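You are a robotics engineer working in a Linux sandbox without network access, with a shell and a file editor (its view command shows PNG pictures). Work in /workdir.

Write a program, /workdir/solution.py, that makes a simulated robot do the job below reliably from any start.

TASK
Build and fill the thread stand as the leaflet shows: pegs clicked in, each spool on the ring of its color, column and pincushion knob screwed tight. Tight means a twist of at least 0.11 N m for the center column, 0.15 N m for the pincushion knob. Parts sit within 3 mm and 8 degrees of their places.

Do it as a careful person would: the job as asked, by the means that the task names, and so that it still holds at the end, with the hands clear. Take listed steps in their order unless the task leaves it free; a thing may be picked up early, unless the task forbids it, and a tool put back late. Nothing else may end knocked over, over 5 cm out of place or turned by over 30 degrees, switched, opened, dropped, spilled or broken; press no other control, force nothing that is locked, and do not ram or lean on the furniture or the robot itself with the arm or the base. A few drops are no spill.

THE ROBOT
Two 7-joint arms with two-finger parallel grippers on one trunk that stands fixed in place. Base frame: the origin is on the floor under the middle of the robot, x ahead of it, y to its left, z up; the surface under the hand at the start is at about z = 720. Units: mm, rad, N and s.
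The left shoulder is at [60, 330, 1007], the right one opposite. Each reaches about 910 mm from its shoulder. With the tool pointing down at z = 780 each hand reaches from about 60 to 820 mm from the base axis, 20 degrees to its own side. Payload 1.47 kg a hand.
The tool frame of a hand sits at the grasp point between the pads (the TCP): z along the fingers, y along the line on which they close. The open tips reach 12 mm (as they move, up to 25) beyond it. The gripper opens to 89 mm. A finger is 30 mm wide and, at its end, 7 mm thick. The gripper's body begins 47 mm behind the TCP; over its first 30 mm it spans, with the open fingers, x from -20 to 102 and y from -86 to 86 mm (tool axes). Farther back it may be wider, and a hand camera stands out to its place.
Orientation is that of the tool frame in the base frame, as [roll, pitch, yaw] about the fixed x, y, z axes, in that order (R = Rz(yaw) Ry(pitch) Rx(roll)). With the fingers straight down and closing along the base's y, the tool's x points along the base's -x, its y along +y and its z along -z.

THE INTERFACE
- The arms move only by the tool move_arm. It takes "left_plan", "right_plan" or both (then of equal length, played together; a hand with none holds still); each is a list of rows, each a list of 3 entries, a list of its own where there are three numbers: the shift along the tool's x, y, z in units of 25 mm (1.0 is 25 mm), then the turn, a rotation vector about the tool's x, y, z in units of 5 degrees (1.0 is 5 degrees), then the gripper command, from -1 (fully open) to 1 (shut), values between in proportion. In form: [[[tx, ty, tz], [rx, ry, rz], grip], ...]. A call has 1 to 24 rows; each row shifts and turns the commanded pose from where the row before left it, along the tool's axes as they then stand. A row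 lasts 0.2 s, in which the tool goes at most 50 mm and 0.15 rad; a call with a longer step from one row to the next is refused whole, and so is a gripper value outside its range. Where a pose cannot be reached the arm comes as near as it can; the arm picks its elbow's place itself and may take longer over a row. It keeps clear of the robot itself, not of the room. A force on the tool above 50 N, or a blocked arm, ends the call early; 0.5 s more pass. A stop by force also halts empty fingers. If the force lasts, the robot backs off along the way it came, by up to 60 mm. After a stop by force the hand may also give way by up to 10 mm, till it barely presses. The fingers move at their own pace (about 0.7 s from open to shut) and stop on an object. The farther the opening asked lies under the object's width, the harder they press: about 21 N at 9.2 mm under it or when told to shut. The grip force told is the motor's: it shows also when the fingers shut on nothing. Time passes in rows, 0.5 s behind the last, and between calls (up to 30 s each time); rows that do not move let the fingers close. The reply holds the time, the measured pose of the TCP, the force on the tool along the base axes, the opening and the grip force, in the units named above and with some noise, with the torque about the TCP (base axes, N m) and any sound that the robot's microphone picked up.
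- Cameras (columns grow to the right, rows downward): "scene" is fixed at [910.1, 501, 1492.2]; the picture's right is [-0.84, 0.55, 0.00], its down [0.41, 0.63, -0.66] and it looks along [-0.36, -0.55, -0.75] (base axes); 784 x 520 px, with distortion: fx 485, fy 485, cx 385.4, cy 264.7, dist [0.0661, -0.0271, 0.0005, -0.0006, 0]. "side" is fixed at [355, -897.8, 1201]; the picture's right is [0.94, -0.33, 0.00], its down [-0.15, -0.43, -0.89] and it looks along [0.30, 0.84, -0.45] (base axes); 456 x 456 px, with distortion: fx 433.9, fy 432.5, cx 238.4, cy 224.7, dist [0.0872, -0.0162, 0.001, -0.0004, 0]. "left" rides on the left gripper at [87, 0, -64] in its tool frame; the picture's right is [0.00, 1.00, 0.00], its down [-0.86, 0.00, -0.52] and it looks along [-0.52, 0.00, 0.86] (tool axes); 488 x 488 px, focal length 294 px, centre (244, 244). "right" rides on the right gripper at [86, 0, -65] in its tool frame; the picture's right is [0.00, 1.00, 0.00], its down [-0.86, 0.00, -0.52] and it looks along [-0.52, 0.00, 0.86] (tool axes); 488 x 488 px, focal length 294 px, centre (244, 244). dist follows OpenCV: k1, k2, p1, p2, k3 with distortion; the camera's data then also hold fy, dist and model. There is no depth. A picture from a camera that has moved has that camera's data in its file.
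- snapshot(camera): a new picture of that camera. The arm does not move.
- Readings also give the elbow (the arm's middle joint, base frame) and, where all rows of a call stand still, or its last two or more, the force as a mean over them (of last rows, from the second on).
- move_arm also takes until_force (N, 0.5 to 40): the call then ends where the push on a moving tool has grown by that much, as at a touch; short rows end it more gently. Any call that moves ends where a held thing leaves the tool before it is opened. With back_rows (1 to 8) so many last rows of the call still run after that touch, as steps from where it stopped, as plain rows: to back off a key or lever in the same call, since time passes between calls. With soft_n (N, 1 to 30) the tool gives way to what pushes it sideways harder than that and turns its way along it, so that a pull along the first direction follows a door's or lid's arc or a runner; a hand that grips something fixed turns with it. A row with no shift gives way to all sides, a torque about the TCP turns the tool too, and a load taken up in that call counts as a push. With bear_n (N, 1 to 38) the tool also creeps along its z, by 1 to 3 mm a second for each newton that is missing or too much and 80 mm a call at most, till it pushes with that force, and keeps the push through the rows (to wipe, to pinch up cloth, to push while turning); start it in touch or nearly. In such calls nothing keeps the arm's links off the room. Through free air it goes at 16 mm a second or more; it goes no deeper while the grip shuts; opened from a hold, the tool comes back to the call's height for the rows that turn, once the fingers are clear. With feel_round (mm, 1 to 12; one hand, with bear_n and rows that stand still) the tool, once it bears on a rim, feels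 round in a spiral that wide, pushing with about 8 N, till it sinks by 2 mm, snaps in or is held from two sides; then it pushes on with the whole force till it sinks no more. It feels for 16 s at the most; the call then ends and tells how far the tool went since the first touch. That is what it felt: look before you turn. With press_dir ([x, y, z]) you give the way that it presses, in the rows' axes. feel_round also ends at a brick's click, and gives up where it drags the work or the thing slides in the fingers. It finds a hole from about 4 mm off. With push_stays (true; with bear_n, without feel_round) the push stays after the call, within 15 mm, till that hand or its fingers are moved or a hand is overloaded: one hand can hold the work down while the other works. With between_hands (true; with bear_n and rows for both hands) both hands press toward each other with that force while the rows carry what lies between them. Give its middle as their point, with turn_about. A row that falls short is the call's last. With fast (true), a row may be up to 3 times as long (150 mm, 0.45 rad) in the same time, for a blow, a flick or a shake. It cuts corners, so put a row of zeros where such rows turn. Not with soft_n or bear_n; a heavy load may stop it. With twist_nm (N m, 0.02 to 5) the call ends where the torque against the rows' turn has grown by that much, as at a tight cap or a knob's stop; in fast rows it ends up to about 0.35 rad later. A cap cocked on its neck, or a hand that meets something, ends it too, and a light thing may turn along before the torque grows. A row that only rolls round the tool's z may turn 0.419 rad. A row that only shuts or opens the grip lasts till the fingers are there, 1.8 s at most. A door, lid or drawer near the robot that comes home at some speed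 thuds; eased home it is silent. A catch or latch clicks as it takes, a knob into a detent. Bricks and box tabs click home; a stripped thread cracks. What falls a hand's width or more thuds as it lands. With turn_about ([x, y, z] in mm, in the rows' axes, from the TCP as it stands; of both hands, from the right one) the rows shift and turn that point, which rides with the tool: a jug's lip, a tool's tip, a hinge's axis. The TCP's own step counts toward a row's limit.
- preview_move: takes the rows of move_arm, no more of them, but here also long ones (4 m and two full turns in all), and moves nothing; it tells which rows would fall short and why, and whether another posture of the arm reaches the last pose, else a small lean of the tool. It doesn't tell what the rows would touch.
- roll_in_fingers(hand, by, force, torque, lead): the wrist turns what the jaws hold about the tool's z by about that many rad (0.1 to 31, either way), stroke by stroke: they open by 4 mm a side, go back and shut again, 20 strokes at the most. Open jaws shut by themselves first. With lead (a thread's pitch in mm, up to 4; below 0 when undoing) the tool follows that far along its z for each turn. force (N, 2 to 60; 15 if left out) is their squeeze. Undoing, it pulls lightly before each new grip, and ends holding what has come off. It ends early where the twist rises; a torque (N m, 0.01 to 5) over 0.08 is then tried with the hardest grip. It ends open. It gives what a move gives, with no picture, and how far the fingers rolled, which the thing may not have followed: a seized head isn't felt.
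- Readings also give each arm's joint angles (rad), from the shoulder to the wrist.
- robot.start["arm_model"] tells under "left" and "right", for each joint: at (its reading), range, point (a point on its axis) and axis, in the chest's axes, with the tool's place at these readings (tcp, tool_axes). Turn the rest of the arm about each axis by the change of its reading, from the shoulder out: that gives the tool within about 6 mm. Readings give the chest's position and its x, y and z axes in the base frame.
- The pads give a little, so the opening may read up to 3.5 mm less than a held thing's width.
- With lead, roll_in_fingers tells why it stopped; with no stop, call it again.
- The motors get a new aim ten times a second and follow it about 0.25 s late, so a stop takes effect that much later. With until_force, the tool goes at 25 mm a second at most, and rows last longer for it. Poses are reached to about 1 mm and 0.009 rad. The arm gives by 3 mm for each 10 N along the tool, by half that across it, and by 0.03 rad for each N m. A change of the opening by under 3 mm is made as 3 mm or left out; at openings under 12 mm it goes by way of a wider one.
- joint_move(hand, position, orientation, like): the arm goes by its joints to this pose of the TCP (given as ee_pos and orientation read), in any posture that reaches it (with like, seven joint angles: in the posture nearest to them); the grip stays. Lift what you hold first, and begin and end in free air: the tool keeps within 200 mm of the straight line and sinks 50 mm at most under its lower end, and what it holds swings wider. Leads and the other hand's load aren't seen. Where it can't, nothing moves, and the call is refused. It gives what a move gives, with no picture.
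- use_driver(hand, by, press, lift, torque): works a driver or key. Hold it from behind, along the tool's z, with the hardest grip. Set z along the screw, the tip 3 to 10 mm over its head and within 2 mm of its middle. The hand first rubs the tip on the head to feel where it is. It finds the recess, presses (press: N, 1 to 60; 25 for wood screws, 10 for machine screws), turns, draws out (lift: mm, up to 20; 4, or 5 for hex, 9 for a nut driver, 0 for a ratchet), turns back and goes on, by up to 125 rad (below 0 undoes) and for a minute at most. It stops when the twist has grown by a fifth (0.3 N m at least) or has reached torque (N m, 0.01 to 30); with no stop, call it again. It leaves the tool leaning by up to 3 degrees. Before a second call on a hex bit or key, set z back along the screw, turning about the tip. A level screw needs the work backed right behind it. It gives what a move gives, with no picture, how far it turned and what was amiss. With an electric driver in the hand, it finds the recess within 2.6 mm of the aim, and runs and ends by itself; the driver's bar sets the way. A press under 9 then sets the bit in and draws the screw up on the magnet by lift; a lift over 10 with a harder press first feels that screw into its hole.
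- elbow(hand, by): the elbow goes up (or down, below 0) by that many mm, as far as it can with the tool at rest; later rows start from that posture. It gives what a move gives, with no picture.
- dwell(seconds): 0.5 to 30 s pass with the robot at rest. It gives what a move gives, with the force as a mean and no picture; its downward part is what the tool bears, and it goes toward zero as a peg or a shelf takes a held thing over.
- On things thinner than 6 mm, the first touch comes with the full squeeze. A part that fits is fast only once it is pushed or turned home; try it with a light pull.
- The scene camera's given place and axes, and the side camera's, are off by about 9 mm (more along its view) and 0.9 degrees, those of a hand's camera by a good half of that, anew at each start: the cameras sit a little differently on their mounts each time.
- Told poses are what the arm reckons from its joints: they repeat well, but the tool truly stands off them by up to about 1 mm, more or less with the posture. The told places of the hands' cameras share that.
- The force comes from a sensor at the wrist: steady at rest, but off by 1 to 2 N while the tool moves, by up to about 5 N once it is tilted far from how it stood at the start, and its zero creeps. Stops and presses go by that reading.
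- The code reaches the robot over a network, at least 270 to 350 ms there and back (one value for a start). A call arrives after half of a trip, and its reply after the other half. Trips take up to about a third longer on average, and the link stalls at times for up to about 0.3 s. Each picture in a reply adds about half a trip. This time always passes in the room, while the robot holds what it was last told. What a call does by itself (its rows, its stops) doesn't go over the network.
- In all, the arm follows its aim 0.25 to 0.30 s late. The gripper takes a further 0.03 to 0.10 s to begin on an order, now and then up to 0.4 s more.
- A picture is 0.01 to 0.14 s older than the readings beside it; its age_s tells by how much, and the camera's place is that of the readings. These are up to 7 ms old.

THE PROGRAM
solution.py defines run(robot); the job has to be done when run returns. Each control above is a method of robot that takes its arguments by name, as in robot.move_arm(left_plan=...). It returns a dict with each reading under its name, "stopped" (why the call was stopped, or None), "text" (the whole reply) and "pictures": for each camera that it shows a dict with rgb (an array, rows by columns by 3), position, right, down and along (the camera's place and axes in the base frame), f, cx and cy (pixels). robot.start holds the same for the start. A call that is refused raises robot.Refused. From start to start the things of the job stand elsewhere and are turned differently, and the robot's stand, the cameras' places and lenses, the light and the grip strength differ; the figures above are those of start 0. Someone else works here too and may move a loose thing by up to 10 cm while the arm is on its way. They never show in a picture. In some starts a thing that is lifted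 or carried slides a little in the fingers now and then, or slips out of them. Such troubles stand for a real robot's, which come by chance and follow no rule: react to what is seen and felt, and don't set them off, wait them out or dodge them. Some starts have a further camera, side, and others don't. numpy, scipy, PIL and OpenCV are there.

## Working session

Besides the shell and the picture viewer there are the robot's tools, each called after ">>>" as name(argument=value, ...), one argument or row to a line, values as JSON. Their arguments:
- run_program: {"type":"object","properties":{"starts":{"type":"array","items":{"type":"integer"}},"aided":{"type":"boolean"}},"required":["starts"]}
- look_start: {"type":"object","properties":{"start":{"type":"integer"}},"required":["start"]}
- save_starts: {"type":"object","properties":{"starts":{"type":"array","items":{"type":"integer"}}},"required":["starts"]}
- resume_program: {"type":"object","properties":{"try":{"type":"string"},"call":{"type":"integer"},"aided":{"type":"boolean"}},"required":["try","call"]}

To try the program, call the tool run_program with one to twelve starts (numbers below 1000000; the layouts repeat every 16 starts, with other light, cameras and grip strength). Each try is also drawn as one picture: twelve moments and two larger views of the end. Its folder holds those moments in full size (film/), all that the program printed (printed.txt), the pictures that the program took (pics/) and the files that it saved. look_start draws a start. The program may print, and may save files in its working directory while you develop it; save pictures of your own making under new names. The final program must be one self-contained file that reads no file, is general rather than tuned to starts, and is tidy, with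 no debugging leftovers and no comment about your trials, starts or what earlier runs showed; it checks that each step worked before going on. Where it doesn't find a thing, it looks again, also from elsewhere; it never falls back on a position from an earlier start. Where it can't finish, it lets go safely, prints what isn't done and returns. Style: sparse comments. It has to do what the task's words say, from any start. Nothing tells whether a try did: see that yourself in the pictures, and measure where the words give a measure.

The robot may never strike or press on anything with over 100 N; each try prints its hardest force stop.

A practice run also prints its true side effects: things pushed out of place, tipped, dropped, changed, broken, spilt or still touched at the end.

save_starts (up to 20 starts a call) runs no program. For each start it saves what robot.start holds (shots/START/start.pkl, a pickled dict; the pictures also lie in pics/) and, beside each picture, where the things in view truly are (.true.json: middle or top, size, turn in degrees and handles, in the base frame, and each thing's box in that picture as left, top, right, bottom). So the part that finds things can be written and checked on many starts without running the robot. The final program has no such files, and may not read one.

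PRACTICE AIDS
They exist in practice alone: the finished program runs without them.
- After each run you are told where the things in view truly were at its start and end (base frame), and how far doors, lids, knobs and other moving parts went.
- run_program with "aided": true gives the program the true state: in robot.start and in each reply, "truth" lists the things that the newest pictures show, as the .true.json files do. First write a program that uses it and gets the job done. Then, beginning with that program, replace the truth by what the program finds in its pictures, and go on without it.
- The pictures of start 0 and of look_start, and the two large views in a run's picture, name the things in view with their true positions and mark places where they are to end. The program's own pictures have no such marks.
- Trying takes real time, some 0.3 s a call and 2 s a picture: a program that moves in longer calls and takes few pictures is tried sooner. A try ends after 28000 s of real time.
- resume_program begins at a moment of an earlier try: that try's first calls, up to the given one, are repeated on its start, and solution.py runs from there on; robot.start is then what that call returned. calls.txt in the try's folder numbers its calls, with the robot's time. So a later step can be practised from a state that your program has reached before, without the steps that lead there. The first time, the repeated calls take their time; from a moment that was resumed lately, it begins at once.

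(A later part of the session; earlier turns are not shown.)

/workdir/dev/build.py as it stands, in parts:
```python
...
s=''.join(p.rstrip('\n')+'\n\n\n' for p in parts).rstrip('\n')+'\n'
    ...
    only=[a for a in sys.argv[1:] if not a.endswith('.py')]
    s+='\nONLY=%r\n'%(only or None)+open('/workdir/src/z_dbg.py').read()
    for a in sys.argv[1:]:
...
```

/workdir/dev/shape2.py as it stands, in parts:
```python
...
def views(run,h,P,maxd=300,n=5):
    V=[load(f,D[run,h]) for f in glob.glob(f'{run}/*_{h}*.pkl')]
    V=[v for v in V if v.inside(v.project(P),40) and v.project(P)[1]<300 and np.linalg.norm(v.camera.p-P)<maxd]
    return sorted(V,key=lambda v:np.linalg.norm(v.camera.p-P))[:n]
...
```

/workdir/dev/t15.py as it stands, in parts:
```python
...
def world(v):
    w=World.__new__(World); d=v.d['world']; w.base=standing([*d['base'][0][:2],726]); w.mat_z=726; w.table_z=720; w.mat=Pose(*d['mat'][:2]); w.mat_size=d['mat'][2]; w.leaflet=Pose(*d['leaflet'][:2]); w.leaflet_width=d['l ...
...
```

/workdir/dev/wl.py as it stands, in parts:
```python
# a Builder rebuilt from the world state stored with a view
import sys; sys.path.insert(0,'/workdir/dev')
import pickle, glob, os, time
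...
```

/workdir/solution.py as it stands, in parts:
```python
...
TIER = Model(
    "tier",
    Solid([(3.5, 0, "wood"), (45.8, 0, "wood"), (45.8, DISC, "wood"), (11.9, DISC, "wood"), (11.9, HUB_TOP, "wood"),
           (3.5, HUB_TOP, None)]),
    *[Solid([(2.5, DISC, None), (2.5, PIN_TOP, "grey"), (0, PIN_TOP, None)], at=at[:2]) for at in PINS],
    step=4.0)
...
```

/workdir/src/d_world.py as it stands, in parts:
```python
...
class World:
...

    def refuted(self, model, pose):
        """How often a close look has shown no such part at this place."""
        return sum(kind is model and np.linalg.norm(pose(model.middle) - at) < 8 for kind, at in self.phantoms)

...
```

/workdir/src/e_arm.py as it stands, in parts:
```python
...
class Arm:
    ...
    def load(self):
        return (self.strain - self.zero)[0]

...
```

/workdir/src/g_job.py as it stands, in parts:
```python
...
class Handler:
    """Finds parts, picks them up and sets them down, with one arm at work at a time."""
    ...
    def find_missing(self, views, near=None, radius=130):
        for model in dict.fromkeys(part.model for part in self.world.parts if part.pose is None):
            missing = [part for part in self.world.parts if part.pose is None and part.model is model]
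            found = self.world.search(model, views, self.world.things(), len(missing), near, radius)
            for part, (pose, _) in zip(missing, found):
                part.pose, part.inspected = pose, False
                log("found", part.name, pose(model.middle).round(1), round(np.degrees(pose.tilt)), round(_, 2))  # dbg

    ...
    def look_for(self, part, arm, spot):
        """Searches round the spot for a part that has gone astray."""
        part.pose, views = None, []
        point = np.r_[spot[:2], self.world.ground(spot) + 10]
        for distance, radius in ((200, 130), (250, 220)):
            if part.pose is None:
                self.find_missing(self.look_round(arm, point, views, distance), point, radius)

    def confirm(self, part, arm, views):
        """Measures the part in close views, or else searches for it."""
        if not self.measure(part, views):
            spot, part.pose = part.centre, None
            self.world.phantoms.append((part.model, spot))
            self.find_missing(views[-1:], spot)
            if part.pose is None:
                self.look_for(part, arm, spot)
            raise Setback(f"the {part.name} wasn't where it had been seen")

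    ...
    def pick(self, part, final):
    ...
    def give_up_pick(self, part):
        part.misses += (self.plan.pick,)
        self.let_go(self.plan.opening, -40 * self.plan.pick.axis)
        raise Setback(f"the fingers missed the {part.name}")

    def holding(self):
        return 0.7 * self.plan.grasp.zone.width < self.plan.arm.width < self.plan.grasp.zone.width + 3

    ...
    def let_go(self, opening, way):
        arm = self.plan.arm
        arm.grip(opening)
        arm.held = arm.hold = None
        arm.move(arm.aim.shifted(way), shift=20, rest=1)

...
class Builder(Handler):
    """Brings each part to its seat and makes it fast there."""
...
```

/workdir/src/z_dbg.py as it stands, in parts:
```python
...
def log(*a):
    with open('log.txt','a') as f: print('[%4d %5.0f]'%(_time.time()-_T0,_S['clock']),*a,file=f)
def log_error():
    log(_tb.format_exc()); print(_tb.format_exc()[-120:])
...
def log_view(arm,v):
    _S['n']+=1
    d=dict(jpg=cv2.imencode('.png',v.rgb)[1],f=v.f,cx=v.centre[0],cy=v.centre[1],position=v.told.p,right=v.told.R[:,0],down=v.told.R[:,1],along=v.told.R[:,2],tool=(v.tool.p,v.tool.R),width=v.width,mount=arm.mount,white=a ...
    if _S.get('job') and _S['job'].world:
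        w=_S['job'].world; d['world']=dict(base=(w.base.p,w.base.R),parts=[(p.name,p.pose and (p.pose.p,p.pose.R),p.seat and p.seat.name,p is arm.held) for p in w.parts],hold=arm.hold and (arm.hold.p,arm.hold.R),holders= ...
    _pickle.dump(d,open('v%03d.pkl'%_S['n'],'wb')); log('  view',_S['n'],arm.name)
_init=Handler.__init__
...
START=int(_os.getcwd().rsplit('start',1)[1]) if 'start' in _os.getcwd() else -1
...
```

```bash
cd /workdir; ls shots/0 shots/0/pics 2>/dev/null | head -20; python3 -c "
import json,glob
f=sorted(glob.glob('shots/0/**/*.true.json',recursive=True))[0]; print(f); d=json.load(open(f)); print(type(d)); print(json.dumps(d)[:1500])"; ls runs | tail -12; cat dev/lg.sh; grep -h -o "|.*" runs/012_start47/log.txt | sort | uniq -c | sort -rn | cut -c1-260 | head -20
```

```text
shots/0:
pics
start.pkl

shots/0/pics:
000_left.json
000_left.png
000_left.true.json
000_right.json
000_right.png
000_right.true.json
000_scene.json
000_scene.png
000_scene.true.json
000_side.json
000_side.png
000_side.true.json
shots/0/pics/000_left.true.json
<class 'dict'>
{"time_s": 0.0, "things": [{"name": "red wooden spool", "centre": [594.0, -271.0, 748.0], "size": [30.0, 30.0, 44.0], "yaw": 13.0, "tilt": 0, "foot_top_z": [726.0, 770.0]}, {"name": "orange wooden spool", "centre": [651.0, 77.0, 748.0], "size": [30.0, 30.0, 44.0], "yaw": -70.0, "tilt": 0, "foot_top_z": [726.0, 770.0], "box": [206, 274, 228, 308]}, {"name": "yellow wooden spool", "centre": [598.0, 304.0, 748.0], "size": [30.0, 30.0, 44.0], "yaw": -108.0, "tilt": 0, "foot_top_z": [726.0, 770.0], "box": [361, 244, 395, 280]}, {"name": "green wooden spool", "centre": [490.0, -120.0, 748.0], "size": [30.0, 30.0, 44.0], "yaw": 53.0, "tilt": 0, "foot_top_z": [726.0, 770.0], "box": [24, 171, 70, 207]}, {"name": "blue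 wooden spool", "centre": [595.0, -395.0, 748.0], "size": [30.0, 30.0, 44.0], "yaw": -180.0, "tilt": 0, "foot_top_z": [726.0, 770.0]}, {"name": "purple wooden spool", "centre": [460.0, 82.0, 745.0], "size": [30.0, 30.0, 44.0], "yaw": 138.0, "tilt": 13, "foot_top_z": [719.0, 771.0], "box": [198, 149, 228, 178]}, {"name": "bobbin tier", "centre": [790.0, 191.0, 736.0], "size": [92.0, 92.0, 23.0], "yaw": 11.0, "tilt": 6, "foot_top_z": [719.0, 753.0], "box": [260, 325, 311, 362]}, {"name": "wound bobbin", "centre": [524.0, 244.0, 732.0], "size": [21.0, 21.0, 12.0], "yaw": 175.0, "tilt": 0, "foot_top_z": [726.0, 738.0], "box": [331, 199, 350, 217]}, {"name": "wound bobbin", "centre": [581.0, 205.0, 732.0], "size": [21.0, 21.0, 12.0], "yaw": -89.0, "tilt": 0, "foot_top_z": [726
010_start26
010_start28
011_start32
011_start34
012_start35
012_start36
012_start40
012_start43
012_start45
012_start47
012_start48
012_start50
#!/bin/bash
# lg.sh run:start 'from' 'to'   (full)   or   lg.sh run:start  (brief)
f=/workdir/runs/${1/:/_start}/log.txt
if [ -z "$2" ]; then grep -v '  view\|     \. \|route\|preview every\|found' $f | cut -c7-200
else sed -n "/$2/,/${3:-ZZZZ}/p" $f | grep -v 'route\|preview every' | cut -c7-330 | sed 's/  */ /g; s/\[ /[/g; s/ \]/]/g' | awk '/ view /{printf "(v%s) ",$3; next}{print}'; fi
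      9 | stopped in row 5 (left hand): TOUCH
      6 | stopped in row 7 (left hand): TOUCH
      6 | heard: snap
      4 | stopped in row 4 (left hand): TOUCH
      4 | stopped in row 21 (left hand): TOUCH
      3 | stopped in row 9 (left hand): TOUCH
      3 | stopped in row 6 (left hand): TOUCH
      2 | stopped in row 21 (right hand): TOUCH
      1 | stopped in row 9 (right hand): TOUCH
      1 | stopped in row 6 (right hand): TOUCH
      1 | stopped in row 5 (right hand): the held thing left the tool; the commanded pose is now the measured one
      1 | stopped in row 5 (right hand): TOUCH
      1 | stopped in row 5 (left hand): the held thing left the tool; the commanded pose is now the measured one
      1 | stopped in row 3 (left hand): the torque grew by the amount asked; the commanded pose is now the measured one
      1 | stopped in row 24 (left hand): the torque grew by the amount asked; the commanded pose is now the measured one
      1 | stopped in row 13 (left hand): TOUCH
      1 | stopped in row 10 (left hand): TOUCH
      1 | left hand out of reach, approached as far as the arm can: row 1 (row 1: joint 2, 5 at its end (1 is at the shoulder); short by 5.0 mm and 0.017 rad)
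      1 | heard: thud | stopped in row 8 (left hand): the held thing left the tool; the commanded pose is now the measured one
```

```bash
cd /workdir; cat > /tmp/e1.py <<'EOF'
import sys; sys.path.insert(0,'/workdir/dev'); from ed import *
sub('g_job.py', '''            spot, part.pose = part.centre, None
            self.world.phantoms.append((part.model, spot))
            self.find_missing(views[-1:], spot)
''','''            spot = self.world.forget(part)
            self.find_missing(views[-1:], spot)
''','''        self.let_go(self.plan.opening, -40 * self.plan.pick.axis)
''','''        self.let_go(self.plan.opening, -40 * self.plan.pick.axis)
        if len(part.misses) % 2 == 0:
            self.look_for(part, self.plan.arm, self.world.forget(part))
''')
sub('d_world.py','''    def refuted(self, model, pose):
''','''    def forget(self, part):
        """Notes that the part isn't where it seemed to be, and returns that place."""
        spot, part.pose = part.centre, None
        self.phantoms.append((part.model, spot))
        return spot

    def refuted(self, model, pose):
''')
sub('z_dbg.py',"hand=arm.name)","hand=arm.name,truth=_S.get('truth'))")
EOF
python3 /tmp/e1.py
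cat > dev/x_inj.py <<'EOF'
import random as _random, resource as _resource
P_FAULT=0.45
class Faulty:
    def __init__(s,robot): s.robot=robot; s.left=None; s.rng=_random.Random(START)
    def __getattr__(s,k): return getattr(s.robot,k)
    def snapshot(s,**kw):
        r=s.robot.snapshot(**kw); _S['truth']=r.get('truth'); return r
    def move_arm(s,**kw):
        job=_S['job']; arm=job.plan and job.plan.arm; key=arm and arm.name+'_plan'
        if not(arm and arm.held and s.left is not None and key in kw and len(kw)==1 and job.holding()): return s.robot.move_arm(**kw)
        rows=kw[key]
        for i,r in enumerate(rows):
            s.left-=25*np.linalg.norm(r[0])
            if s.left<0 and i<20:
                s.left=None; g=1-2*(arm.width+16)/89
                tail=[[r[0],r[1],g] for r in rows[i:i+2]]
                tail+=[[[0,0,0],[0,0,0],g]]*(3-len(tail))
                s.robot.move_arm(**{key:rows[:i]+tail})
                reply=dict(s.robot.move_arm(**{key:[[[0,0,0],[0,0,0],1.0]]})); reply['stopped']='injected'
                log('FAULT drop',arm.held.name,reply[arm.name+'_ee_pos'])
                return reply
        return s.robot.move_arm(**kw)
def _init3(self,robot): _S['job']=self; _init(self,Faulty(robot))
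Handler.__init__=_init3
_fill=Builder.fill; _done=set()
def _fill2(self,seat):
    F=self.robot; F.left=F.rng.uniform(25,260) if F.rng.random()<P_FAULT else None
    log('rss',_resource.getrusage(_resource.RUSAGE_SELF).ru_maxrss//1024,'fault at',F.left and round(F.left))
    if seat.carrier and not seat.carrier.part or seat.model.color and 'peg at '+seat.model.color not in _done or seat.model is TIER and 'center column' not in _done: return
    try: _fill(self,seat); _done.add(seat.name)
    except (Trouble,F.Refused) as t: log('TROUBLE',t); print('TROUBLE',seat.name,t)
    except Exception: log_error()
Builder.fill=_fill2
EOF
python3 dev/build.py dev/x_inj.py; grep -n "def print\|^print" solution.py; cp -r src tmp/src_013
```

```text
2047 lines
```

>>> run_program(
  starts=[49,53,54,55,56,57,58,60,62,66],
  aided=true,
)

```text
start 49: the program ran to its end; ended at 2220 s after 1145 calls; force stops 0; side effects: none; picture: runs/013_start49/film.png
truly, at the start (base frame, mm): red wooden spool middle [498.0, -309.0, 748.0], turned 119.0 degrees; orange wooden spool middle [480.0, 169.0, 748.0], turned -145.0 degrees; yellow wooden spool middle [559.0, 378.0, 748.0], turned 81.0 degrees; green wooden spool middle [614.0, -421.0, 748.0], turned 78.0 degrees; blue wooden spool middle [703.0, -338.0, 748.0], turned -71.0 degrees; purple wooden spool middle [604.0, 159.0, 748.0], turned 51.0 degrees; bobbin tier middle [859.0, 288.0, 731.0], turned 163.0 degrees; wound bobbin middle [468.0, 277.0, 729.0], turned -44.0 degrees; wound bobbin middle [535.0, 300.0, 732.0], turned -144.0 degrees; wound bobbin middle [637.0, -360.0, 732.0], turned -102.0 degrees; wound bobbin middle [606.0, -316.0, 732.0], turned -87.0 degrees; center column middle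 [809.0, -233.0, 732.0], turned 168.0 degrees; spool peg middle [550.0, 135.0, 759.0], turned 180.0 degrees; spool peg middle [550.0, -165.0, 759.0], turned 180.0 degrees; spool peg middle [550.0, 185.0, 759.0], turned 180.0 degrees; spool peg middle [550.0, -215.0, 759.0], turned 180.0 degrees
truly, at the end (base frame, mm): red wooden spool middle [499.0, -309.0, 748.0], turned 119.0 degrees; orange wooden spool middle [650.0, 48.0, 764.0], turned 73.0 degrees; yellow wooden spool middle [702.0, 14.0, 764.0], turned 159.0 degrees; green wooden spool middle [615.0, -421.0, 748.0], turned 78.0 degrees; blue wooden spool middle [704.0, -338.0, 748.0], turned -71.0 degrees; purple wooden spool middle [593.0, -43.0, 764.0], turned -101.0 degrees; bobbin tier middle [647.0, -14.0, 820.0], turned -94.0 degrees; wound bobbin middle [673.0, 8.0, 821.0], turned -127.0 degrees; wound bobbin middle [625.0, 12.0, 821.0], turned -137.0 degrees; wound bobbin middle [669.0, -40.0, 821.0], turned -43.0 degrees; wound bobbin middle [622.0, -36.0, 821.0], turned -125.0 degrees; center column middle [647.0, -14.0, 789.0], turned -104.0 degrees; spool peg middle [619.0, -22.0, 746.0], turned 1.0 degrees; spool peg middle [505.0, 65.0, 729.0], turned 0.0 degrees; spool peg middle [702.0, 14.0, 763.0], turned -101.0 degrees; spool peg middle [592.0, -43.0, 763.0], turned -83.0 degrees
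center column: the right arm didn't get there: injected
peg at yellow: the left arm didn't get there: injected
peg at red: the right arm didn't get there: injected
TROUBLE peg at red it failed too often
peg at blue: the right arm didn't get there: injected
peg at blue: the fingers missed the peg
TROUBLE peg at blue it failed too often
TROUBLE peg at green it failed too often
bobbin tier: the left arm didn't get there: injected
bobbin 1: the left arm didn't get there: injected
Not done: peg at red, peg at blue, peg at green, red spool, blue spool, green spool

start 53: the program ran to its end; ended at 1649 s after 896 calls; force stops 0; side effects: none; picture: runs/013_start53/film.png
truly, at the start (base frame, mm): red wooden spool middle [562.0, -345.0, 748.0], turned 80.0 degrees; orange wooden spool middle [537.0, 163.0, 748.0], turned 93.0 degrees; yellow wooden spool middle [735.0, 290.0, 748.0], turned -132.0 degrees; green wooden spool middle [511.0, -46.0, 745.0], turned 109.0 degrees; blue wooden spool middle [642.0, -306.0, 748.0], turned -98.0 degrees; purple wooden spool middle [679.0, 123.0, 748.0], turned 144.0 degrees; bobbin tier middle [765.0, 175.0, 737.0], turned -90.0 degrees; wound bobbin middle [560.0, 328.0, 732.0], turned 147.0 degrees; wound bobbin middle [605.0, 301.0, 732.0], turned 119.0 degrees; wound bobbin middle [731.0, -336.0, 732.0], turned 103.0 degrees; wound bobbin middle [711.0, -376.0, 732.0], turned -23.0 degrees; center column middle [853.0, -62.0, 732.0], turned 157.0 degrees; spool peg middle [600.0, 135.0, 759.0], turned 180.0 degrees; spool peg middle [600.0, -165.0, 759.0], turned 180.0 degrees; spool peg middle [600.0, 185.0, 759.0], turned 180.0 degrees; spool peg middle [600.0, -215.0, 759.0], turned 180.0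 degrees
truly, at the end (base frame, mm): red wooden spool middle [644.0, 23.0, 764.0], turned 123.0 degrees; orange wooden spool middle [702.0, 45.0, 764.0], turned -96.0 degrees; yellow wooden spool middle [750.0, 6.0, 764.0], turned -91.0 degrees; green wooden spool middle [739.0, -55.0, 764.0], turned 5.0 degrees; blue wooden spool middle [682.0, -77.0, 764.0], turned 43.0 degrees; purple wooden spool middle [634.0, -38.0, 764.0], turned -87.0 degrees; bobbin tier middle [692.0, -16.0, 820.0], turned -97.0 degrees; wound bobbin middle [672.0, 11.0, 821.0], turned 115.0 degrees; wound bobbin middle [719.0, 5.0, 821.0], turned -172.0 degrees; wound bobbin middle [666.0, -36.0, 821.0], turned 98.0 degrees; wound bobbin middle [713.0, -42.0, 821.0], turned -38.0 degrees; center column middle [691.0, -16.0, 789.0], turned -24.0 degrees; spool peg middle [749.0, 6.0, 763.0], turned -118.0 degrees; spool peg middle [633.0, -38.0, 763.0], turned -91.0 degrees; spool peg middle [701.0, 45.0, 763.0], turned -15.0 degrees; spool peg middle [681.0, -77.0, 763.0], turned 21.0 degrees
center column: the column lay otherwise than it had seemed
red spool: the right arm didn't get there: injected
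green spool: the green spool lay otherwise than it had seemed
green spool: the right arm didn't get there: injected
bobbin tier: the left arm didn't get there: injected
bobbin 1: the left arm didn't get there: injected
bobbin 1: the bobbin lay otherwise than it had seemed
bobbin 2: the left arm didn't get there: injected
bobbin 4: the right arm didn't get there: injected
The thread stand is built and filled.

start 54: the program ran to its end; ended at 1969 s after 1118 calls; force stops 0; side effects: none; picture: runs/013_start54/film.png
truly, at the start (base frame, mm): red wooden spool middle [563.0, -409.0, 748.0], turned -84.0 degrees; orange wooden spool middle [497.0, -180.0, 748.0], turned 121.0 degrees; yellow wooden spool middle [732.0, 326.0, 748.0], turned -72.0 degrees; green wooden spool middle [634.0, -305.0, 748.0], turned -69.0 degrees; blue wooden spool middle [630.0, -365.0, 748.0], turned -90.0 degrees; purple wooden spool middle [603.0, 93.0, 748.0], turned -45.0 degrees; bobbin tier middle [715.0, 125.0, 737.0], turned -90.0 degrees; wound bobbin middle [740.0, 202.0, 732.0], turned -161.0 degrees; wound bobbin middle [489.0, 208.0, 732.0], turned -162.0 degrees; wound bobbin middle [703.0, -339.0, 732.0], turned -153.0 degrees; wound bobbin middle [663.0, -414.0, 732.0], turned 25.0 degrees; center column middle [761.0, -385.0, 738.0], turned -64.0 degrees; spool peg middle [550.0, 85.0, 759.0], turned 180.0 degrees; spool peg middle [550.0, -215.0, 759.0], turned 180.0 degrees; spool peg middle [550.0, 135.0, 759.0], turned 180.0 degrees; spool peg middle [550.0, -265.0, 759.0], turned 180.0 degrees
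truly, at the end (base frame, mm): red wooden spool middle [592.0, -37.0, 764.0], turned 31.0 degrees; orange wooden spool middle [646.0, -6.0, 764.0], turned 130.0 degrees; yellow wooden spool middle [700.0, -39.0, 764.0], turned -12.0 degrees; green wooden spool middle [635.0, -305.0, 748.0], turned -69.0 degrees; blue wooden spool middle [631.0, -365.0, 748.0], turned -90.0 degrees; purple wooden spool middle [591.0, -100.0, 764.0], turned -27.0 degrees; bobbin tier middle [645.0, -69.0, 820.0], turned -91.0 degrees; wound bobbin middle [670.0, -45.0, 821.0], turned 136.0 degrees; wound bobbin middle [622.0, -44.0, 821.0], turned 118.0 degrees; wound bobbin middle [621.0, -92.0, 821.0], turned -133.0 degrees; wound bobbin middle [668.0, -92.0, 821.0], turned 44.0 degrees; center column middle [645.0, -69.0, 789.0], turned -145.0 degrees; spool peg middle [566.0, 30.0, 729.0], turned -174.0 degrees; spool peg middle [592.0, -37.0, 763.0], turned -111.0 degrees; spool peg middle [699.0, -39.0, 763.0], turned 126.0 degrees; spool peg middle [505.0, -26.0, 729.0], turned 150.0 degrees
peg at yellow: the right arm didn't get there: injected
peg at yellow: the fingers missed the peg
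peg at purple: the right arm didn't get there: injected
peg at purple: the peg lay otherwise than it had seemed
peg at purple: the fingers missed the peg
TROUBLE peg at blue it failed too often
peg at green: the left arm didn't get there: injected
TROUBLE peg at green it failed too often
red spool: the right arm didn't get there: injected
bobbin 2: the left arm didn't get there: injected
bobbin 2: the left arm didn't get there: stopped in row 4 (left hand): the held thing left the tool; the commanded pose is now the measured one
bobbin 4: the right arm didn't get there: injected
pincushion knob: the knob lay otherwise than it had seemed
pincushion knob: the right arm didn't get there: injected
pincushion knob: the knob couldn't be gripped where it was
pincushion knob: the knob couldn't be gripped where it was
Not done: peg at blue, peg at green, blue spool, green spool

start 55: the program ran to its end; ended at 1655 s after 953 calls; force stops 0; side effects: none; picture: runs/013_start55/film.png
truly, at the start (base frame, mm): red wooden spool middle [550.0, -228.0, 748.0], turned -4.0 degrees; orange wooden spool middle [645.0, 183.0, 748.0], turned 168.0 degrees; yellow wooden spool middle [590.0, 348.0, 748.0], turned -93.0 degrees; green wooden spool middle [646.0, -380.0, 748.0], turned -162.0 degrees; blue wooden spool middle [740.0, -256.0, 748.0], turned -61.0 degrees; purple wooden spool middle [654.0, 247.0, 748.0], turned -54.0 degrees; bobbin tier middle [792.0, 240.0, 737.0], turned 93.0 degrees; wound bobbin middle [789.0, 343.0, 732.0], turned 8.0 degrees; wound bobbin middle [596.0, 414.0, 732.0], turned 98.0 degrees; wound bobbin middle [667.0, -314.0, 732.0], turned 158.0 degrees; wound bobbin middle [706.0, -314.0, 732.0], turned -19.0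 degrees; center column middle [741.0, -140.0, 738.0], turned -157.0 degrees; spool peg middle [600.0, 185.0, 759.0], turned 180.0 degrees; spool peg middle [600.0, -115.0, 759.0], turned 180.0 degrees; spool peg middle [600.0, 235.0, 759.0], turned 180.0 degrees; spool peg middle [600.0, -165.0, 759.0], turned 180.0 degrees
truly, at the end (base frame, mm): red wooden spool middle [640.0, 64.0, 764.0], turned -174.0 degrees; orange wooden spool middle [693.0, 96.0, 764.0], turned -121.0 degrees; yellow wooden spool middle [747.0, 65.0, 764.0], turned -12.0 degrees; green wooden spool middle [646.0, -381.0, 748.0], turned -162.0 degrees; blue wooden spool middle [740.0, -257.0, 748.0], turned -61.0 degrees; purple wooden spool middle [640.0, 1.0, 764.0], turned -43.0 degrees; bobbin tier middle [694.0, 33.0, 820.0], turned 90.0 degrees; wound bobbin middle [719.0, 57.0, 821.0], turned 3.0 degrees; wound bobbin middle [670.0, 57.0, 821.0], turned 70.0 degrees; wound bobbin middle [670.0, 10.0, 821.0], turned -178.0 degrees; wound bobbin middle [719.0, 9.0, 821.0], turned -93.0 degrees; center column middle [694.0, 34.0, 789.0], turned -64.0 degrees; spool peg middle [707.0, 63.0, 746.0], turned 59.0 degrees; spool peg middle [639.0, 64.0, 763.0], turned -119.0 degrees; spool peg middle [747.0, 66.0, 763.0], turned -123.0 degrees; spool peg middle [554.0, -45.0, 729.0], turned -150.0 degrees
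center column: the right arm didn't get there: injected
peg at yellow: the left arm didn't get there: injected
peg at purple: the right arm didn't get there: injected
peg at purple: the fingers missed the peg
TROUBLE peg at blue it failed too often
TROUBLE peg at green it failed too often
red spool: the right arm didn't get there: injected
bobbin 1: the left arm didn't get there: injected
pincushion knob: the right arm didn't get there: injected
pincushion knob: the knob couldn't be gripped where it was
TROUBLE pincushion knob there is no way to take the knob
Not done: peg at blue, peg at green, blue spool, green spool, pincushion knob

start 56: the program ran to its end; ended at 2355 s after 1197 calls; force stops 0; side effects: none; picture: runs/013_start56/film.png
truly, at the start (base frame, mm): red wooden spool middle [628.0, -327.0, 748.0], turned -92.0 degrees; orange wooden spool middle [497.0, 288.0, 748.0], turned 42.0 degrees; yellow wooden spool middle [553.0, 449.0, 748.0], turned -152.0 degrees; green wooden spool middle [539.0, -263.0, 748.0], turned -49.0 degrees; blue wooden spool middle [610.0, -245.0, 748.0], turned -70.0 degrees; purple wooden spool middle [451.0, 189.0, 735.0], turned -85.0 degrees; bobbin tier middle [715.0, 275.0, 737.0], turned -90.0 degrees; wound bobbin middle [703.0, 535.0, 726.0], turned 128.0 degrees; wound bobbin middle [690.0, 348.0, 732.0], turned 16.0 degrees; wound bobbin middle [607.0, -192.0, 732.0], turned 122.0 degrees; wound bobbin middle [726.0, -315.0, 732.0], turned -112.0 degrees; center column middle [677.0, -61.0, 738.0], turned 129.0 degrees; spool peg middle [550.0, 235.0, 759.0], turned 180.0 degrees; spool peg middle [550.0, -65.0, 759.0], turned 180.0 degrees; spool peg middle [550.0, 285.0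, 759.0], turned 180.0 degrees; spool peg middle [550.0, -115.0, 759.0], turned 180.0 degrees
truly, at the end (base frame, mm): red wooden spool middle [589.0, 108.0, 764.0], turned 100.0 degrees; orange wooden spool middle [641.0, 141.0, 764.0], turned 123.0 degrees; yellow wooden spool middle [696.0, 112.0, 764.0], turned -23.0 degrees; green wooden spool middle [540.0, -264.0, 748.0], turned -49.0 degrees; blue wooden spool middle [646.0, 17.0, 764.0], turned 174.0 degrees; purple wooden spool middle [591.0, 45.0, 764.0], turned -14.0 degrees; bobbin tier middle [643.0, 79.0, 820.0], turned -86.0 degrees; wound bobbin middle [618.0, 101.0, 821.0], turned 123.0 degrees; wound bobbin middle [665.0, 104.0, 821.0], turned -153.0 degrees; wound bobbin middle [621.0, 53.0, 821.0], turned 136.0 degrees; wound bobbin middle [668.0, 56.0, 821.0], turned 140.0 degrees; center column middle [644.0, 79.0, 789.0], turned 124.0 degrees; spool peg middle [696.0, 112.0, 763.0], turned -103.0 degrees; spool peg middle [592.0, 46.0, 763.0], turned 159.0 degrees; spool peg middle [641.0, 141.0, 763.0], turned -28.0 degrees; spool peg middle [647.0, 17.0, 763.0], turned -162.0 degrees
center column: the left arm didn't get there: stopped in row 6 (left hand): the held thing left the tool; the commanded pose is now the measured one
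peg at green: the left arm didn't get there: injected
peg at green: the left arm didn't get there: stopped in row 7 (left hand): the held thing left the tool; the commanded pose is now the measured one
peg at green: the peg lay otherwise than it had seemed
peg at green: the peg wasn't where it had been seen
TROUBLE peg at green no peg is to be found
yellow spool: the left arm didn't get there: injected
purple spool: the left arm didn't get there: injected
blue spool: the right arm didn't get there: injected
bobbin tier: the left arm didn't get there: injected
bobbin 1: the left arm didn't get there: injected
bobbin 2: the left arm didn't get there: injected
bobbin 4: the right arm didn't get there: injected
pincushion knob: the right arm didn't get there: injected
pincushion knob: the knob lay otherwise than it had seemed
pincushion knob: the knob lay otherwise than it had seemed
pincushion knob: the knob doesn't go on
Not done: peg at green, green spool

start 57: the program ran to its end; ended at 2146 s after 1122 calls; force stops 0; side effects: none; picture: runs/013_start57/film.png
truly, at the start (base frame, mm): red wooden spool middle [597.0, -201.0, 748.0], turned 162.0 degrees; orange wooden spool middle [492.0, -54.0, 748.0], turned -91.0 degrees; yellow wooden spool middle [765.0, 268.0, 748.0], turned -85.0 degrees; green wooden spool middle [524.0, -370.0, 748.0], turned 139.0 degrees; blue wooden spool middle [601.0, -351.0, 748.0], turned 2.0 degrees; purple wooden spool middle [597.0, 186.0, 748.0], turned -84.0 degrees; bobbin tier middle [731.0, 178.0, 737.0], turned 101.0 degrees; wound bobbin middle [492.0, 237.0, 732.0], turned 40.0 degrees; wound bobbin middle [558.0, 318.0, 732.0], turned 1.0 degrees; wound bobbin middle [680.0, -294.0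, 732.0], turned 171.0 degrees; wound bobbin middle [672.0, -361.0, 732.0], turned -63.0 degrees; center column middle [764.0, -153.0, 737.0], turned -130.0 degrees; spool peg middle [550.0, 135.0, 759.0], turned 180.0 degrees; spool peg middle [550.0, -165.0, 759.0], turned 180.0 degrees; spool peg middle [550.0, 185.0, 759.0], turned 180.0 degrees; spool peg middle [550.0, -215.0, 759.0], turned 180.0 degrees
truly, at the end (base frame, mm): red wooden spool middle [598.0, -201.0, 748.0], turned 162.0 degrees; orange wooden spool middle [652.0, 52.0, 764.0], turned -85.0 degrees; yellow wooden spool middle [702.0, 16.0, 764.0], turned 20.0 degrees; green wooden spool middle [548.0, -426.0, 748.0], turned 144.0 degrees; blue wooden spool middle [641.0, -71.0, 764.0], turned -83.0 degrees; purple wooden spool middle [590.0, -36.0, 764.0], turned 151.0 degrees; bobbin tier middle [647.0, -10.0, 820.0], turned 88.0 degrees; wound bobbin middle [672.0, 14.0, 821.0], turned 47.0 degrees; wound bobbin middle [624.0, 15.0, 821.0], turned -25.0 degrees; wound bobbin middle [622.0, -33.0, 821.0], turned 175.0 degrees; wound bobbin middle [670.0, -34.0, 821.0], turned -19.0 degrees; center column middle [646.0, -10.0, 789.0], turned 5.0 degrees; spool peg middle [702.0, 16.0, 763.0], turned -19.0 degrees; spool peg middle [590.0, -37.0, 763.0], turned -65.0 degrees; spool peg middle [651.0, 51.0, 763.0], turned -125.0 degrees; spool peg middle [641.0, -72.0, 763.0], turned 94.0 degrees
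center column: the right arm didn't get there: injected
center column: the right arm didn't get there: stopped in row 8 (right hand): the held thing left the tool; the commanded pose is now the measured one
center column: the column couldn't be gripped where it was
center column: the column couldn't be gripped where it was
peg at yellow: the left arm didn't get there: injected
peg at yellow: the peg wasn't where it had been seen
peg at yellow: the peg wasn't where it had been seen
peg at yellow: the peg wasn't where it had been seen
peg at yellow: the peg wasn't where it had been seen
peg at yellow: the peg wasn't where it had been seen
peg at yellow: the peg wasn't where it had been seen
peg at red: the left arm didn't get there: injected
TROUBLE peg at red it failed too often
peg at green: the right arm didn't get there: injected
peg at green: the fingers missed the peg
TROUBLE peg at green it failed too often
bobbin 4: the right arm didn't get there: injected
pincushion knob: the right arm didn't get there: injected
Not done: peg at red, peg at green, red spool, green spool

start 58: the program ran to its end; ended at 1847 s after 1011 calls; force stops 0; side effects: none; picture: runs/013_start58/film.png
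truly, at the start (base frame, mm): red wooden spool middle [487.0, -45.0, 748.0], turned -179.0 degrees; orange wooden spool middle [609.0, 108.0, 748.0], turned 47.0 degrees; yellow wooden spool middle [743.0, 338.0, 748.0], turned 54.0 degrees; green wooden spool middle [633.0, -490.0, 735.0], turned 9.0 degrees; blue wooden spool middle [699.0, -294.0, 748.0], turned -13.0 degrees; purple wooden spool middle [461.0, 167.0, 745.0], turned 121.0 degrees; bobbin tier middle [662.0, 232.0, 737.0], turned -141.0 degrees; wound bobbin middle [537.0, 305.0, 732.0], turned -41.0 degrees; wound bobbin middle [628.0, 344.0, 732.0], turned -172.0 degrees; wound bobbin middle [588.0, -333.0, 732.0], turned -15.0 degrees; wound bobbin middle [648.0, -327.0, 732.0], turned -99.0 degrees; center column middle [764.0, -301.0, 737.0], turned -113.0 degrees; spool peg middle [550.0, 135.0, 759.0], turned 180.0 degrees; spool peg middle [550.0, -165.0, 759.0], turned 180.0 degrees; spool peg middle [550.0, 185.0, 759.0], turned 180.0 degrees; spool peg middle [550.0, -215.0, 759.0], turned 180.0 degrees
truly, at the end (base frame, mm): red wooden spool middle [488.0, -45.0, 748.0], turned -179.0 degrees; orange wooden spool middle [646.0, 46.0, 764.0], turned -172.0 degrees; yellow wooden spool middle [700.0, 15.0, 764.0], turned 94.0 degrees; green wooden spool middle [699.0, -46.0, 764.0], turned -77.0 degrees; blue wooden spool middle [646.0, -78.0, 764.0], turned -163.0 degrees; purple wooden spool middle [591.0, -47.0, 764.0], turned 134.0 degrees; bobbin tier middle [646.0, -15.0, 820.0], turned -179.0 degrees; wound bobbin middle [669.0, 9.0, 821.0], turned -101.0 degrees; wound bobbin middle [622.0, 8.0, 821.0], turned -178.0 degrees; wound bobbin middle [671.0, -39.0, 821.0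], turned 49.0 degrees; wound bobbin middle [622.0, -39.0, 821.0], turned -61.0 degrees; center column middle [646.0, -15.0, 789.0], turned 61.0 degrees; spool peg middle [700.0, 15.0, 763.0], turned -31.0 degrees; spool peg middle [592.0, -46.0, 763.0], turned -75.0 degrees; spool peg middle [646.0, 47.0, 763.0], turned -38.0 degrees; spool peg middle [646.0, -77.0, 763.0], turned 30.0 degrees
peg at yellow: the left arm didn't get there: injected
peg at yellow: the peg wasn't where it had been seen
peg at yellow: the peg wasn't where it had been seen
peg at red: the left arm didn't get there: injected
TROUBLE peg at red it failed too often
peg at purple: the right arm didn't get there: injected
orange spool: the left arm didn't get there: injected
purple spool: the purple spool lay otherwise than it had seemed
purple spool: the purple spool lay otherwise than it had seemed
blue spool: the right arm didn't get there: injected
green spool: the right arm didn't get there: injected
bobbin tier: the left arm didn't get there: injected
bobbin 1: the left arm didn't get there: injected
bobbin 3: the right arm didn't get there: injected
Not done: peg at red, red spool

start 60: the program ran to its end; ended at 1717 s after 918 calls; force stops 0; side effects: stand peg on the floor; stand spool purple on the floor; picture: runs/013_start60/film.png
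truly, at the start (base frame, mm): red wooden spool middle [479.0, -238.0, 748.0], turned 131.0 degrees; orange wooden spool middle [594.0, -183.0, 748.0], turned 4.0 degrees; yellow wooden spool middle [651.0, 319.0, 748.0], turned 16.0 degrees; green wooden spool middle [641.0, -444.0, 748.0], turned 146.0 degrees; blue wooden spool middle [636.0, -337.0, 748.0], turned 167.0 degrees; purple wooden spool middle [440.0, 90.0, 735.0], turned -87.0 degrees; bobbin tier middle [681.0, 149.0, 737.0], turned 140.0 degrees; wound bobbin middle [558.0, 332.0, 732.0], turned 32.0 degrees; wound bobbin middle [736.0, 367.0, 732.0], turned -127.0 degrees; wound bobbin middle [696.0, -310.0, 732.0], turned 41.0 degrees; wound bobbin middle [588.0, -359.0, 732.0], turned 148.0 degrees; center column middle [795.0, -291.0, 734.0], turned 68.0 degrees; spool peg middle [550.0, 135.0, 759.0], turned 180.0 degrees; spool peg middle [550.0, -165.0, 759.0], turned 180.0 degrees; spool peg middle [550.0, 185.0, 759.0], turned 180.0 degrees; spool peg middle [550.0, -215.0, 759.0], turned 180.0 degrees
truly, at the end (base frame, mm): red wooden spool middle [592.0, 11.0, 764.0], turned 105.0 degrees; orange wooden spool middle [647.0, 44.0, 764.0], turned -141.0 degrees; yellow wooden spool middle [700.0, 14.0, 770.0], turned 90.0 degrees; green wooden spool middle [642.0, -444.0, 748.0], turned 146.0 degrees; blue wooden spool middle [637.0, -337.0, 748.0], turned 167.0 degrees; purple wooden spool middle [323.0, 36.0, 22.0], turned 119.0 degrees; bobbin tier middle [647.0, -19.0, 820.0], turned 92.0 degrees; wound bobbin middle [670.0, 6.0, 821.0], turned -60.0 degrees; wound bobbin middle [623.0, 4.0, 821.0], turned -138.0 degrees; wound bobbin middle [625.0, -43.0, 821.0], turned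 89.0 degrees; wound bobbin middle [673.0, -41.0, 821.0], turned -150.0 degrees; center column middle [647.0, -19.0, 789.0], turned -67.0 degrees; spool peg middle [680.0, 0.0, 745.0], turned 86.0 degrees; spool peg middle [297.0, -236.0, 4.0], turned 153.0 degrees; spool peg middle [700.0, 13.0, 763.0], turned -94.0 degrees; spool peg middle [593.0, 11.0, 763.0], turned -159.0 degrees
center column: the right arm didn't get there: injected
peg at yellow: the left arm didn't get there: injected
peg at yellow: the fingers missed the peg
peg at red: the right arm didn't get there: injected
TROUBLE peg at blue there is no way to take the peg
TROUBLE peg at green there is no way to take the peg
yellow spool: the left arm didn't get there: injected
yellow spool: the yellow spool isn't in its place
TROUBLE yellow spool no yellow spool is to be found
orange spool: the right arm didn't get there: injected
red spool: the right arm didn't get there: injected
purple spool: the left arm didn't get there: injected
TROUBLE purple spool no purple spool is to be found
bobbin 4: the right arm didn't get there: injected
pincushion knob: the right arm didn't get there: injected
pincushion knob: the knob lay otherwise than it had seemed
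pincushion knob: the knob lay otherwise than it had seemed
pincushion knob: the knob lay otherwise than it had seemed
pincushion knob: the knob lay otherwise than it had seemed
Not done: peg at blue, peg at green, yellow spool, purple spool, blue spool, green spool

start 62: the program ran to its end; ended at 2108 s after 1264 calls; force stops 0; side effects: none; picture: runs/013_start62/film.png
truly, at the start (base frame, mm): red wooden spool middle [497.0, -295.0, 748.0], turned 137.0 degrees; orange wooden spool middle [480.0, -175.0, 748.0], turned 22.0 degrees; yellow wooden spool middle [534.0, 277.0, 748.0], turned 8.0 degrees; green wooden spool middle [524.0, 50.0, 748.0], turned -159.0 degrees; blue wooden spool middle [647.0, -391.0, 748.0], turned -67.0 degrees; purple wooden spool middle [499.0, 143.0, 748.0], turned -38.0 degrees; bobbin tier middle [715.0, 125.0, 737.0], turned -90.0 degrees; wound bobbin middle [675.0, 337.0, 732.0], turned -153.0 degrees; wound bobbin middle [726.0, 209.0, 732.0], turned -40.0 degrees; wound bobbin middle [641.0, -452.0, 732.0], turned -15.0 degrees; wound bobbin middle [599.0, -362.0, 732.0], turned 9.0 degrees; center column middle [704.0, -464.0, 738.0], turned 60.0 degrees; spool peg middle [550.0, 85.0, 759.0], turned 180.0 degrees; spool peg middle [550.0, -215.0, 759.0], turned 180.0 degrees; spool peg middle [550.0, 135.0, 759.0], turned 180.0 degrees; spool peg middle [550.0, -265.0, 759.0], turned 180.0 degrees
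truly, at the end (base frame, mm): red wooden spool middle [498.0, -294.0, 748.0], turned 137.0 degrees; orange wooden spool middle [481.0, -174.0, 748.0], turned 22.0 degrees; yellow wooden spool middle [703.0, -34.0, 764.0], turned 50.0 degrees; green wooden spool middle [524.0, 51.0, 748.0], turned -159.0 degrees; blue wooden spool middle [648.0, -390.0, 748.0], turned -67.0 degrees; purple wooden spool middle [591.0, -90.0, 764.0], turned -50.0 degrees; bobbin tier middle [647.0, -61.0, 820.0], turned -92.0 degrees; wound bobbin middle [624.0, -37.0, 821.0], turned -160.0 degrees; wound bobbin middle [671.0, -39.0, 821.0], turned -91.0 degrees; wound bobbin middle [670.0, -86.0, 821.0], turned 45.0 degrees; wound bobbin middle [622.0, -84.0, 821.0], turned 61.0 degrees; center column middle [647.0, -62.0, 789.0], turned -16.0 degrees; spool peg middle [702.0, -33.0, 763.0], turned -20.0 degrees; spool peg middle [592.0, -90.0, 763.0], turned -47.0 degrees; spool peg middle [505.0, -24.0, 729.0], turned 0.0 degrees; spool peg middle [625.0, -224.0, 729.0], turned 120.0 degrees
peg at yellow: the right arm didn't get there: injected
peg at yellow: the peg lay otherwise than it had seemed
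peg at orange: the right arm didn't get there: injected
TROUBLE peg at orange it failed too often
TROUBLE peg at red it failed too often
peg at purple: the right arm didn't get there: injected
peg at blue: the right arm didn't get there: injected
peg at blue: the peg lay otherwise than it had seemed
peg at blue: the peg lay otherwise than it had seemed
peg at blue: the peg lay otherwise than it had seemed
TROUBLE peg at blue it failed too often
TROUBLE peg at green it failed too often
yellow spool: the left arm didn't get there: injected
bobbin tier: the left arm didn't get there: injected
bobbin 4: the right arm didn't get there: injected
Not done: peg at orange, peg at red, peg at blue, peg at green, orange spool, red spool, blue spool, green spool

start 66: the program ran to its end; ended at 1743 s after 1022 calls; force stops 0; side effects: none; picture: runs/013_start66/film.png
truly, at the start (base frame, mm): red wooden spool middle [512.0, -357.0, 748.0], turned 62.0 degrees; orange wooden spool middle [592.0, -213.0, 748.0], turned -27.0 degrees; yellow wooden spool middle [600.0, 321.0, 748.0], turned -102.0 degrees; green wooden spool middle [568.0, -391.0, 748.0], turned -77.0 degrees; blue wooden spool middle [607.0, -334.0, 748.0], turned -155.0 degrees; purple wooden spool middle [440.0, -65.0, 735.0], turned -82.0 degrees; bobbin tier middle [734.0, 87.0, 737.0], turned -174.0 degrees; wound bobbin middle [490.0, 246.0, 732.0], turned -161.0 degrees; wound bobbin middle [539.0, 223.0, 732.0], turned -91.0 degrees; wound bobbin middle [681.0, -391.0, 732.0], turned 61.0 degrees; wound bobbin middle [653.0, -441.0, 732.0], turned 158.0 degrees; center column middle [750.0, -470.0, 738.0], turned -23.0 degrees; spool peg middle [550.0, 85.0, 759.0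], turned 180.0 degrees; spool peg middle [550.0, -215.0, 759.0], turned 180.0 degrees; spool peg middle [550.0, 135.0, 759.0], turned 180.0 degrees; spool peg middle [550.0, -265.0, 759.0], turned 180.0 degrees
truly, at the end (base frame, mm): red wooden spool middle [591.0, -36.0, 764.0], turned 132.0 degrees; orange wooden spool middle [645.0, -5.0, 764.0], turned 131.0 degrees; yellow wooden spool middle [698.0, -36.0, 764.0], turned -42.0 degrees; green wooden spool middle [569.0, -391.0, 748.0], turned -77.0 degrees; blue wooden spool middle [643.0, -129.0, 764.0], turned 95.0 degrees; purple wooden spool middle [590.0, -98.0, 764.0], turned -173.0 degrees; bobbin tier middle [644.0, -67.0, 820.0], turned -178.0 degrees; wound bobbin middle [619.0, -43.0, 821.0], turned -104.0 degrees; wound bobbin middle [667.0, -42.0, 821.0], turned -170.0 degrees; wound bobbin middle [621.0, -91.0, 821.0], turned -74.0 degrees; wound bobbin middle [669.0, -90.0, 821.0], turned -144.0 degrees; center column middle [644.0, -67.0, 789.0], turned -137.0 degrees; spool peg middle [698.0, -37.0, 763.0], turned -153.0 degrees; spool peg middle [591.0, -36.0, 763.0], turned -61.0 degrees; spool peg middle [503.0, 16.0, 729.0], turned 150.0 degrees; spool peg middle [590.0, -98.0, 763.0], turned -90.0 degrees
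center column: the right arm didn't get there: injected
peg at yellow: the right arm didn't get there: injected
peg at orange: the right arm didn't get there: injected
peg at green: the peg couldn't be gripped where it was
TROUBLE peg at green it failed too often
orange spool: the right arm didn't get there: injected
red spool: the right arm didn't get there: injected
purple spool: the right arm didn't get there: injected
bobbin 3: the right arm didn't get there: injected
Not done: peg at green, green spool
```

```bash
cd /workdir; grep -h rss runs/013_start*/log.txt | awk '{for(i=1;i<=NF;i++) if($i=="rss") print $(i+1)}' | sort -n | tail -1; dev/lg.sh 013:49 | sed -n '/peg at red/,/peg at purple/p' | grep -v doubt | head -50
```

```text
221
  488] ===== peg at red
  488] rss 219 fault at 36
  499] plan peg right final pitch 0 w 7 depth 9.0 open 21 [ 550.3 -164.4  794.1   -1.7   -0.     0. ] [592.8  19.  798.3  -0.7   0.   -0. ]
  502] measure peg [ 550.3 -164.3  756.9] moved [-0.  0.  0.] tilt 0.1 0.78 0.77
  505] measure peg [ 550.3 -164.3  756.9] moved [-0.   0.1 -0. ] tilt 0.1 0.79 0.56
  510] gripped 6.8 [ 0.4  0.7 16.2]
  511] FAULT drop peg [590.9, -91.6, 831.3]
  514] SETBACK the right arm didn't get there: injected
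  540] plan peg left  pitch -90 w 7 depth 1.1 open 16 [ 576.7 -102.3  751.9    1.2   -0.    -0.1] [514.5 -75.8 751.6   1.   -0.   -0. ]
  546] measure peg [ 570.6 -122.9  727.6] moved [-0.1 -0.4 -0.4] tilt 90.0 0.86 0.86
  548] measure peg [ 570.7 -122.7  727.6] moved [ 0.1  0.2 -0.1] tilt 90.1 0.89 0.84
  553] gripped 6.5 [ 0.7  0.4 24.4]
  559] set down [-0.1  0.8 -0.3]
  562] plan peg left  pitch 90 w 7 depth 2.2 open 21 [ 493.4 -111.4  750.5    1.    -0.    -0. ] [504.   45.  750.5   1.6   0.    0. ]
  574] measure peg [501.4 -91.6 727.6] moved [-2.5  1.7 -0.1] tilt 90.0 0.84 0.84
  576] measure peg [501.5 -91.6 727.7] moved [ 0.1 -0.   0.1] tilt 90.0 0.86 0.82
  580] gripped 6.8 [ 0.2 -0.3 22.8]
  587] set down [ 0.6  0.3 -0.4]
  590] plan peg left  pitch 90 w 7 depth 2.2 open 21 [504.6  45.3 750.5   1.6   0.    0. ] [504.   45.  750.5   1.6   0.    0. ]
  604] measure peg [503.   66.4 727.5] moved [-1.5  0.  -0.1] tilt 90.0 0.82 0.82
  606] measure peg [503.1  66.5 727.7] moved [0.  0.1 0.2] tilt 90.0 0.85 0.82
  611] gripped 6.8 [ 0.4 -0.5 23.3]
  617] set down [-0.3 -0.3 -1.2]
  620] plan peg left  pitch 90 w 7 depth 2.2 open 21 [503.7  44.7 750.5   1.6   0.    0. ] [504.   45.  750.5   1.6   0.    0. ]
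  633] measure peg [503.9  65.8 727.6] moved [ 0.3  0.1 -0.1] tilt 90.0 0.81 0.81
  636] measure peg [504.   65.9 727.8] moved [0.  0.1 0.2] tilt 90.0 0.86 0.83
  640] gripped 6.8 [ 0.3 -0.5 22.6]
  647] set down [-0.5 -0.3 -0.4]
  649] plan peg left  pitch 90 w 7 depth 2.2 open 21 [503.5  44.7 750.5   1.6   0.    0. ] [504.   45.  750.5   1.6   0.    0. ]
  662] measure peg [503.3  65.8 727.5] moved [-0.1  0.1 -0.1] tilt 90.0 0.82 0.82
  664] measure peg [503.4  65.8 727.6] moved [0.  0.  0.1] tilt 90.0 0.85 0.81
  669] gripped 6.8 [ 0.1  0.2 22.6]
  675] set down [ 0.2  0.7 -0.9]
  678] plan peg left  pitch 90 w 7 depth 2.2 open 21 [504.2  45.7 750.5   1.6   0.    0. ] [504.   45.  750.5   1.6   0.    0. ]
  691] measure peg [503.7  66.9 727.6] moved [-0.5  0.2 -0.1] tilt 90.0 0.82 0.82
  693] measure peg [503.8  66.9 727.7] moved [0.1 0.  0.1] tilt 90.0 0.85 0.82
  698] gripped 6.8 [-0.   0.5 23.5]
  704] set down [-0.  -0.2 -0.6]
  707] plan peg left  pitch 90 w 7 depth 2.2 open 21 [504.   44.8 750.5   1.6   0.    0. ] [504.   45.  750.5   1.6   0.    0. ]
  719] measure peg [503.7  65.6 727.5] moved [-0.3 -0.2 -0.1] tilt 90.0 0.81 0.81
  722] measure peg [503.6  65.6 727.6] moved [-0.   0.   0.1] tilt 90.0 0.85 0.82
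  726] gripped 6.8 [ 0.5 -0.1 22.5]
  732] set down [ 0.1  0.4 -0.6]
  735] plan peg left  pitch 90 w 7 depth 2.2 open 21 [504.1  45.4 750.5   1.6   0.    0. ] [504.   45.  750.5   1.6   0.    0. ]
  748] measure peg [503.9  66.4 727.5] moved [-0.1 -0.  -0.1] tilt 90.0 0.8 0.8
  750] measure peg [503.8  66.2 727.5] moved [-0.1 -0.2 -0. ] tilt 90.0 0.85 0.82
  755] gripped 6.8 [ 0.4 -0.5 22.6]
  761] set down [-0.6 -0.7 -0.9]
  763] plan peg left  pitch 90 w 7 depth 2.2 open 21 [503.4  44.3 750.5   1.6   0.    0. ] [504.   45.  750.5   1.6   0.    0. ]
  776] measure peg [503.4  65.  727.5] moved [ 0.1 -0.3 -0.1] tilt 90.0 0.81 0.81
```

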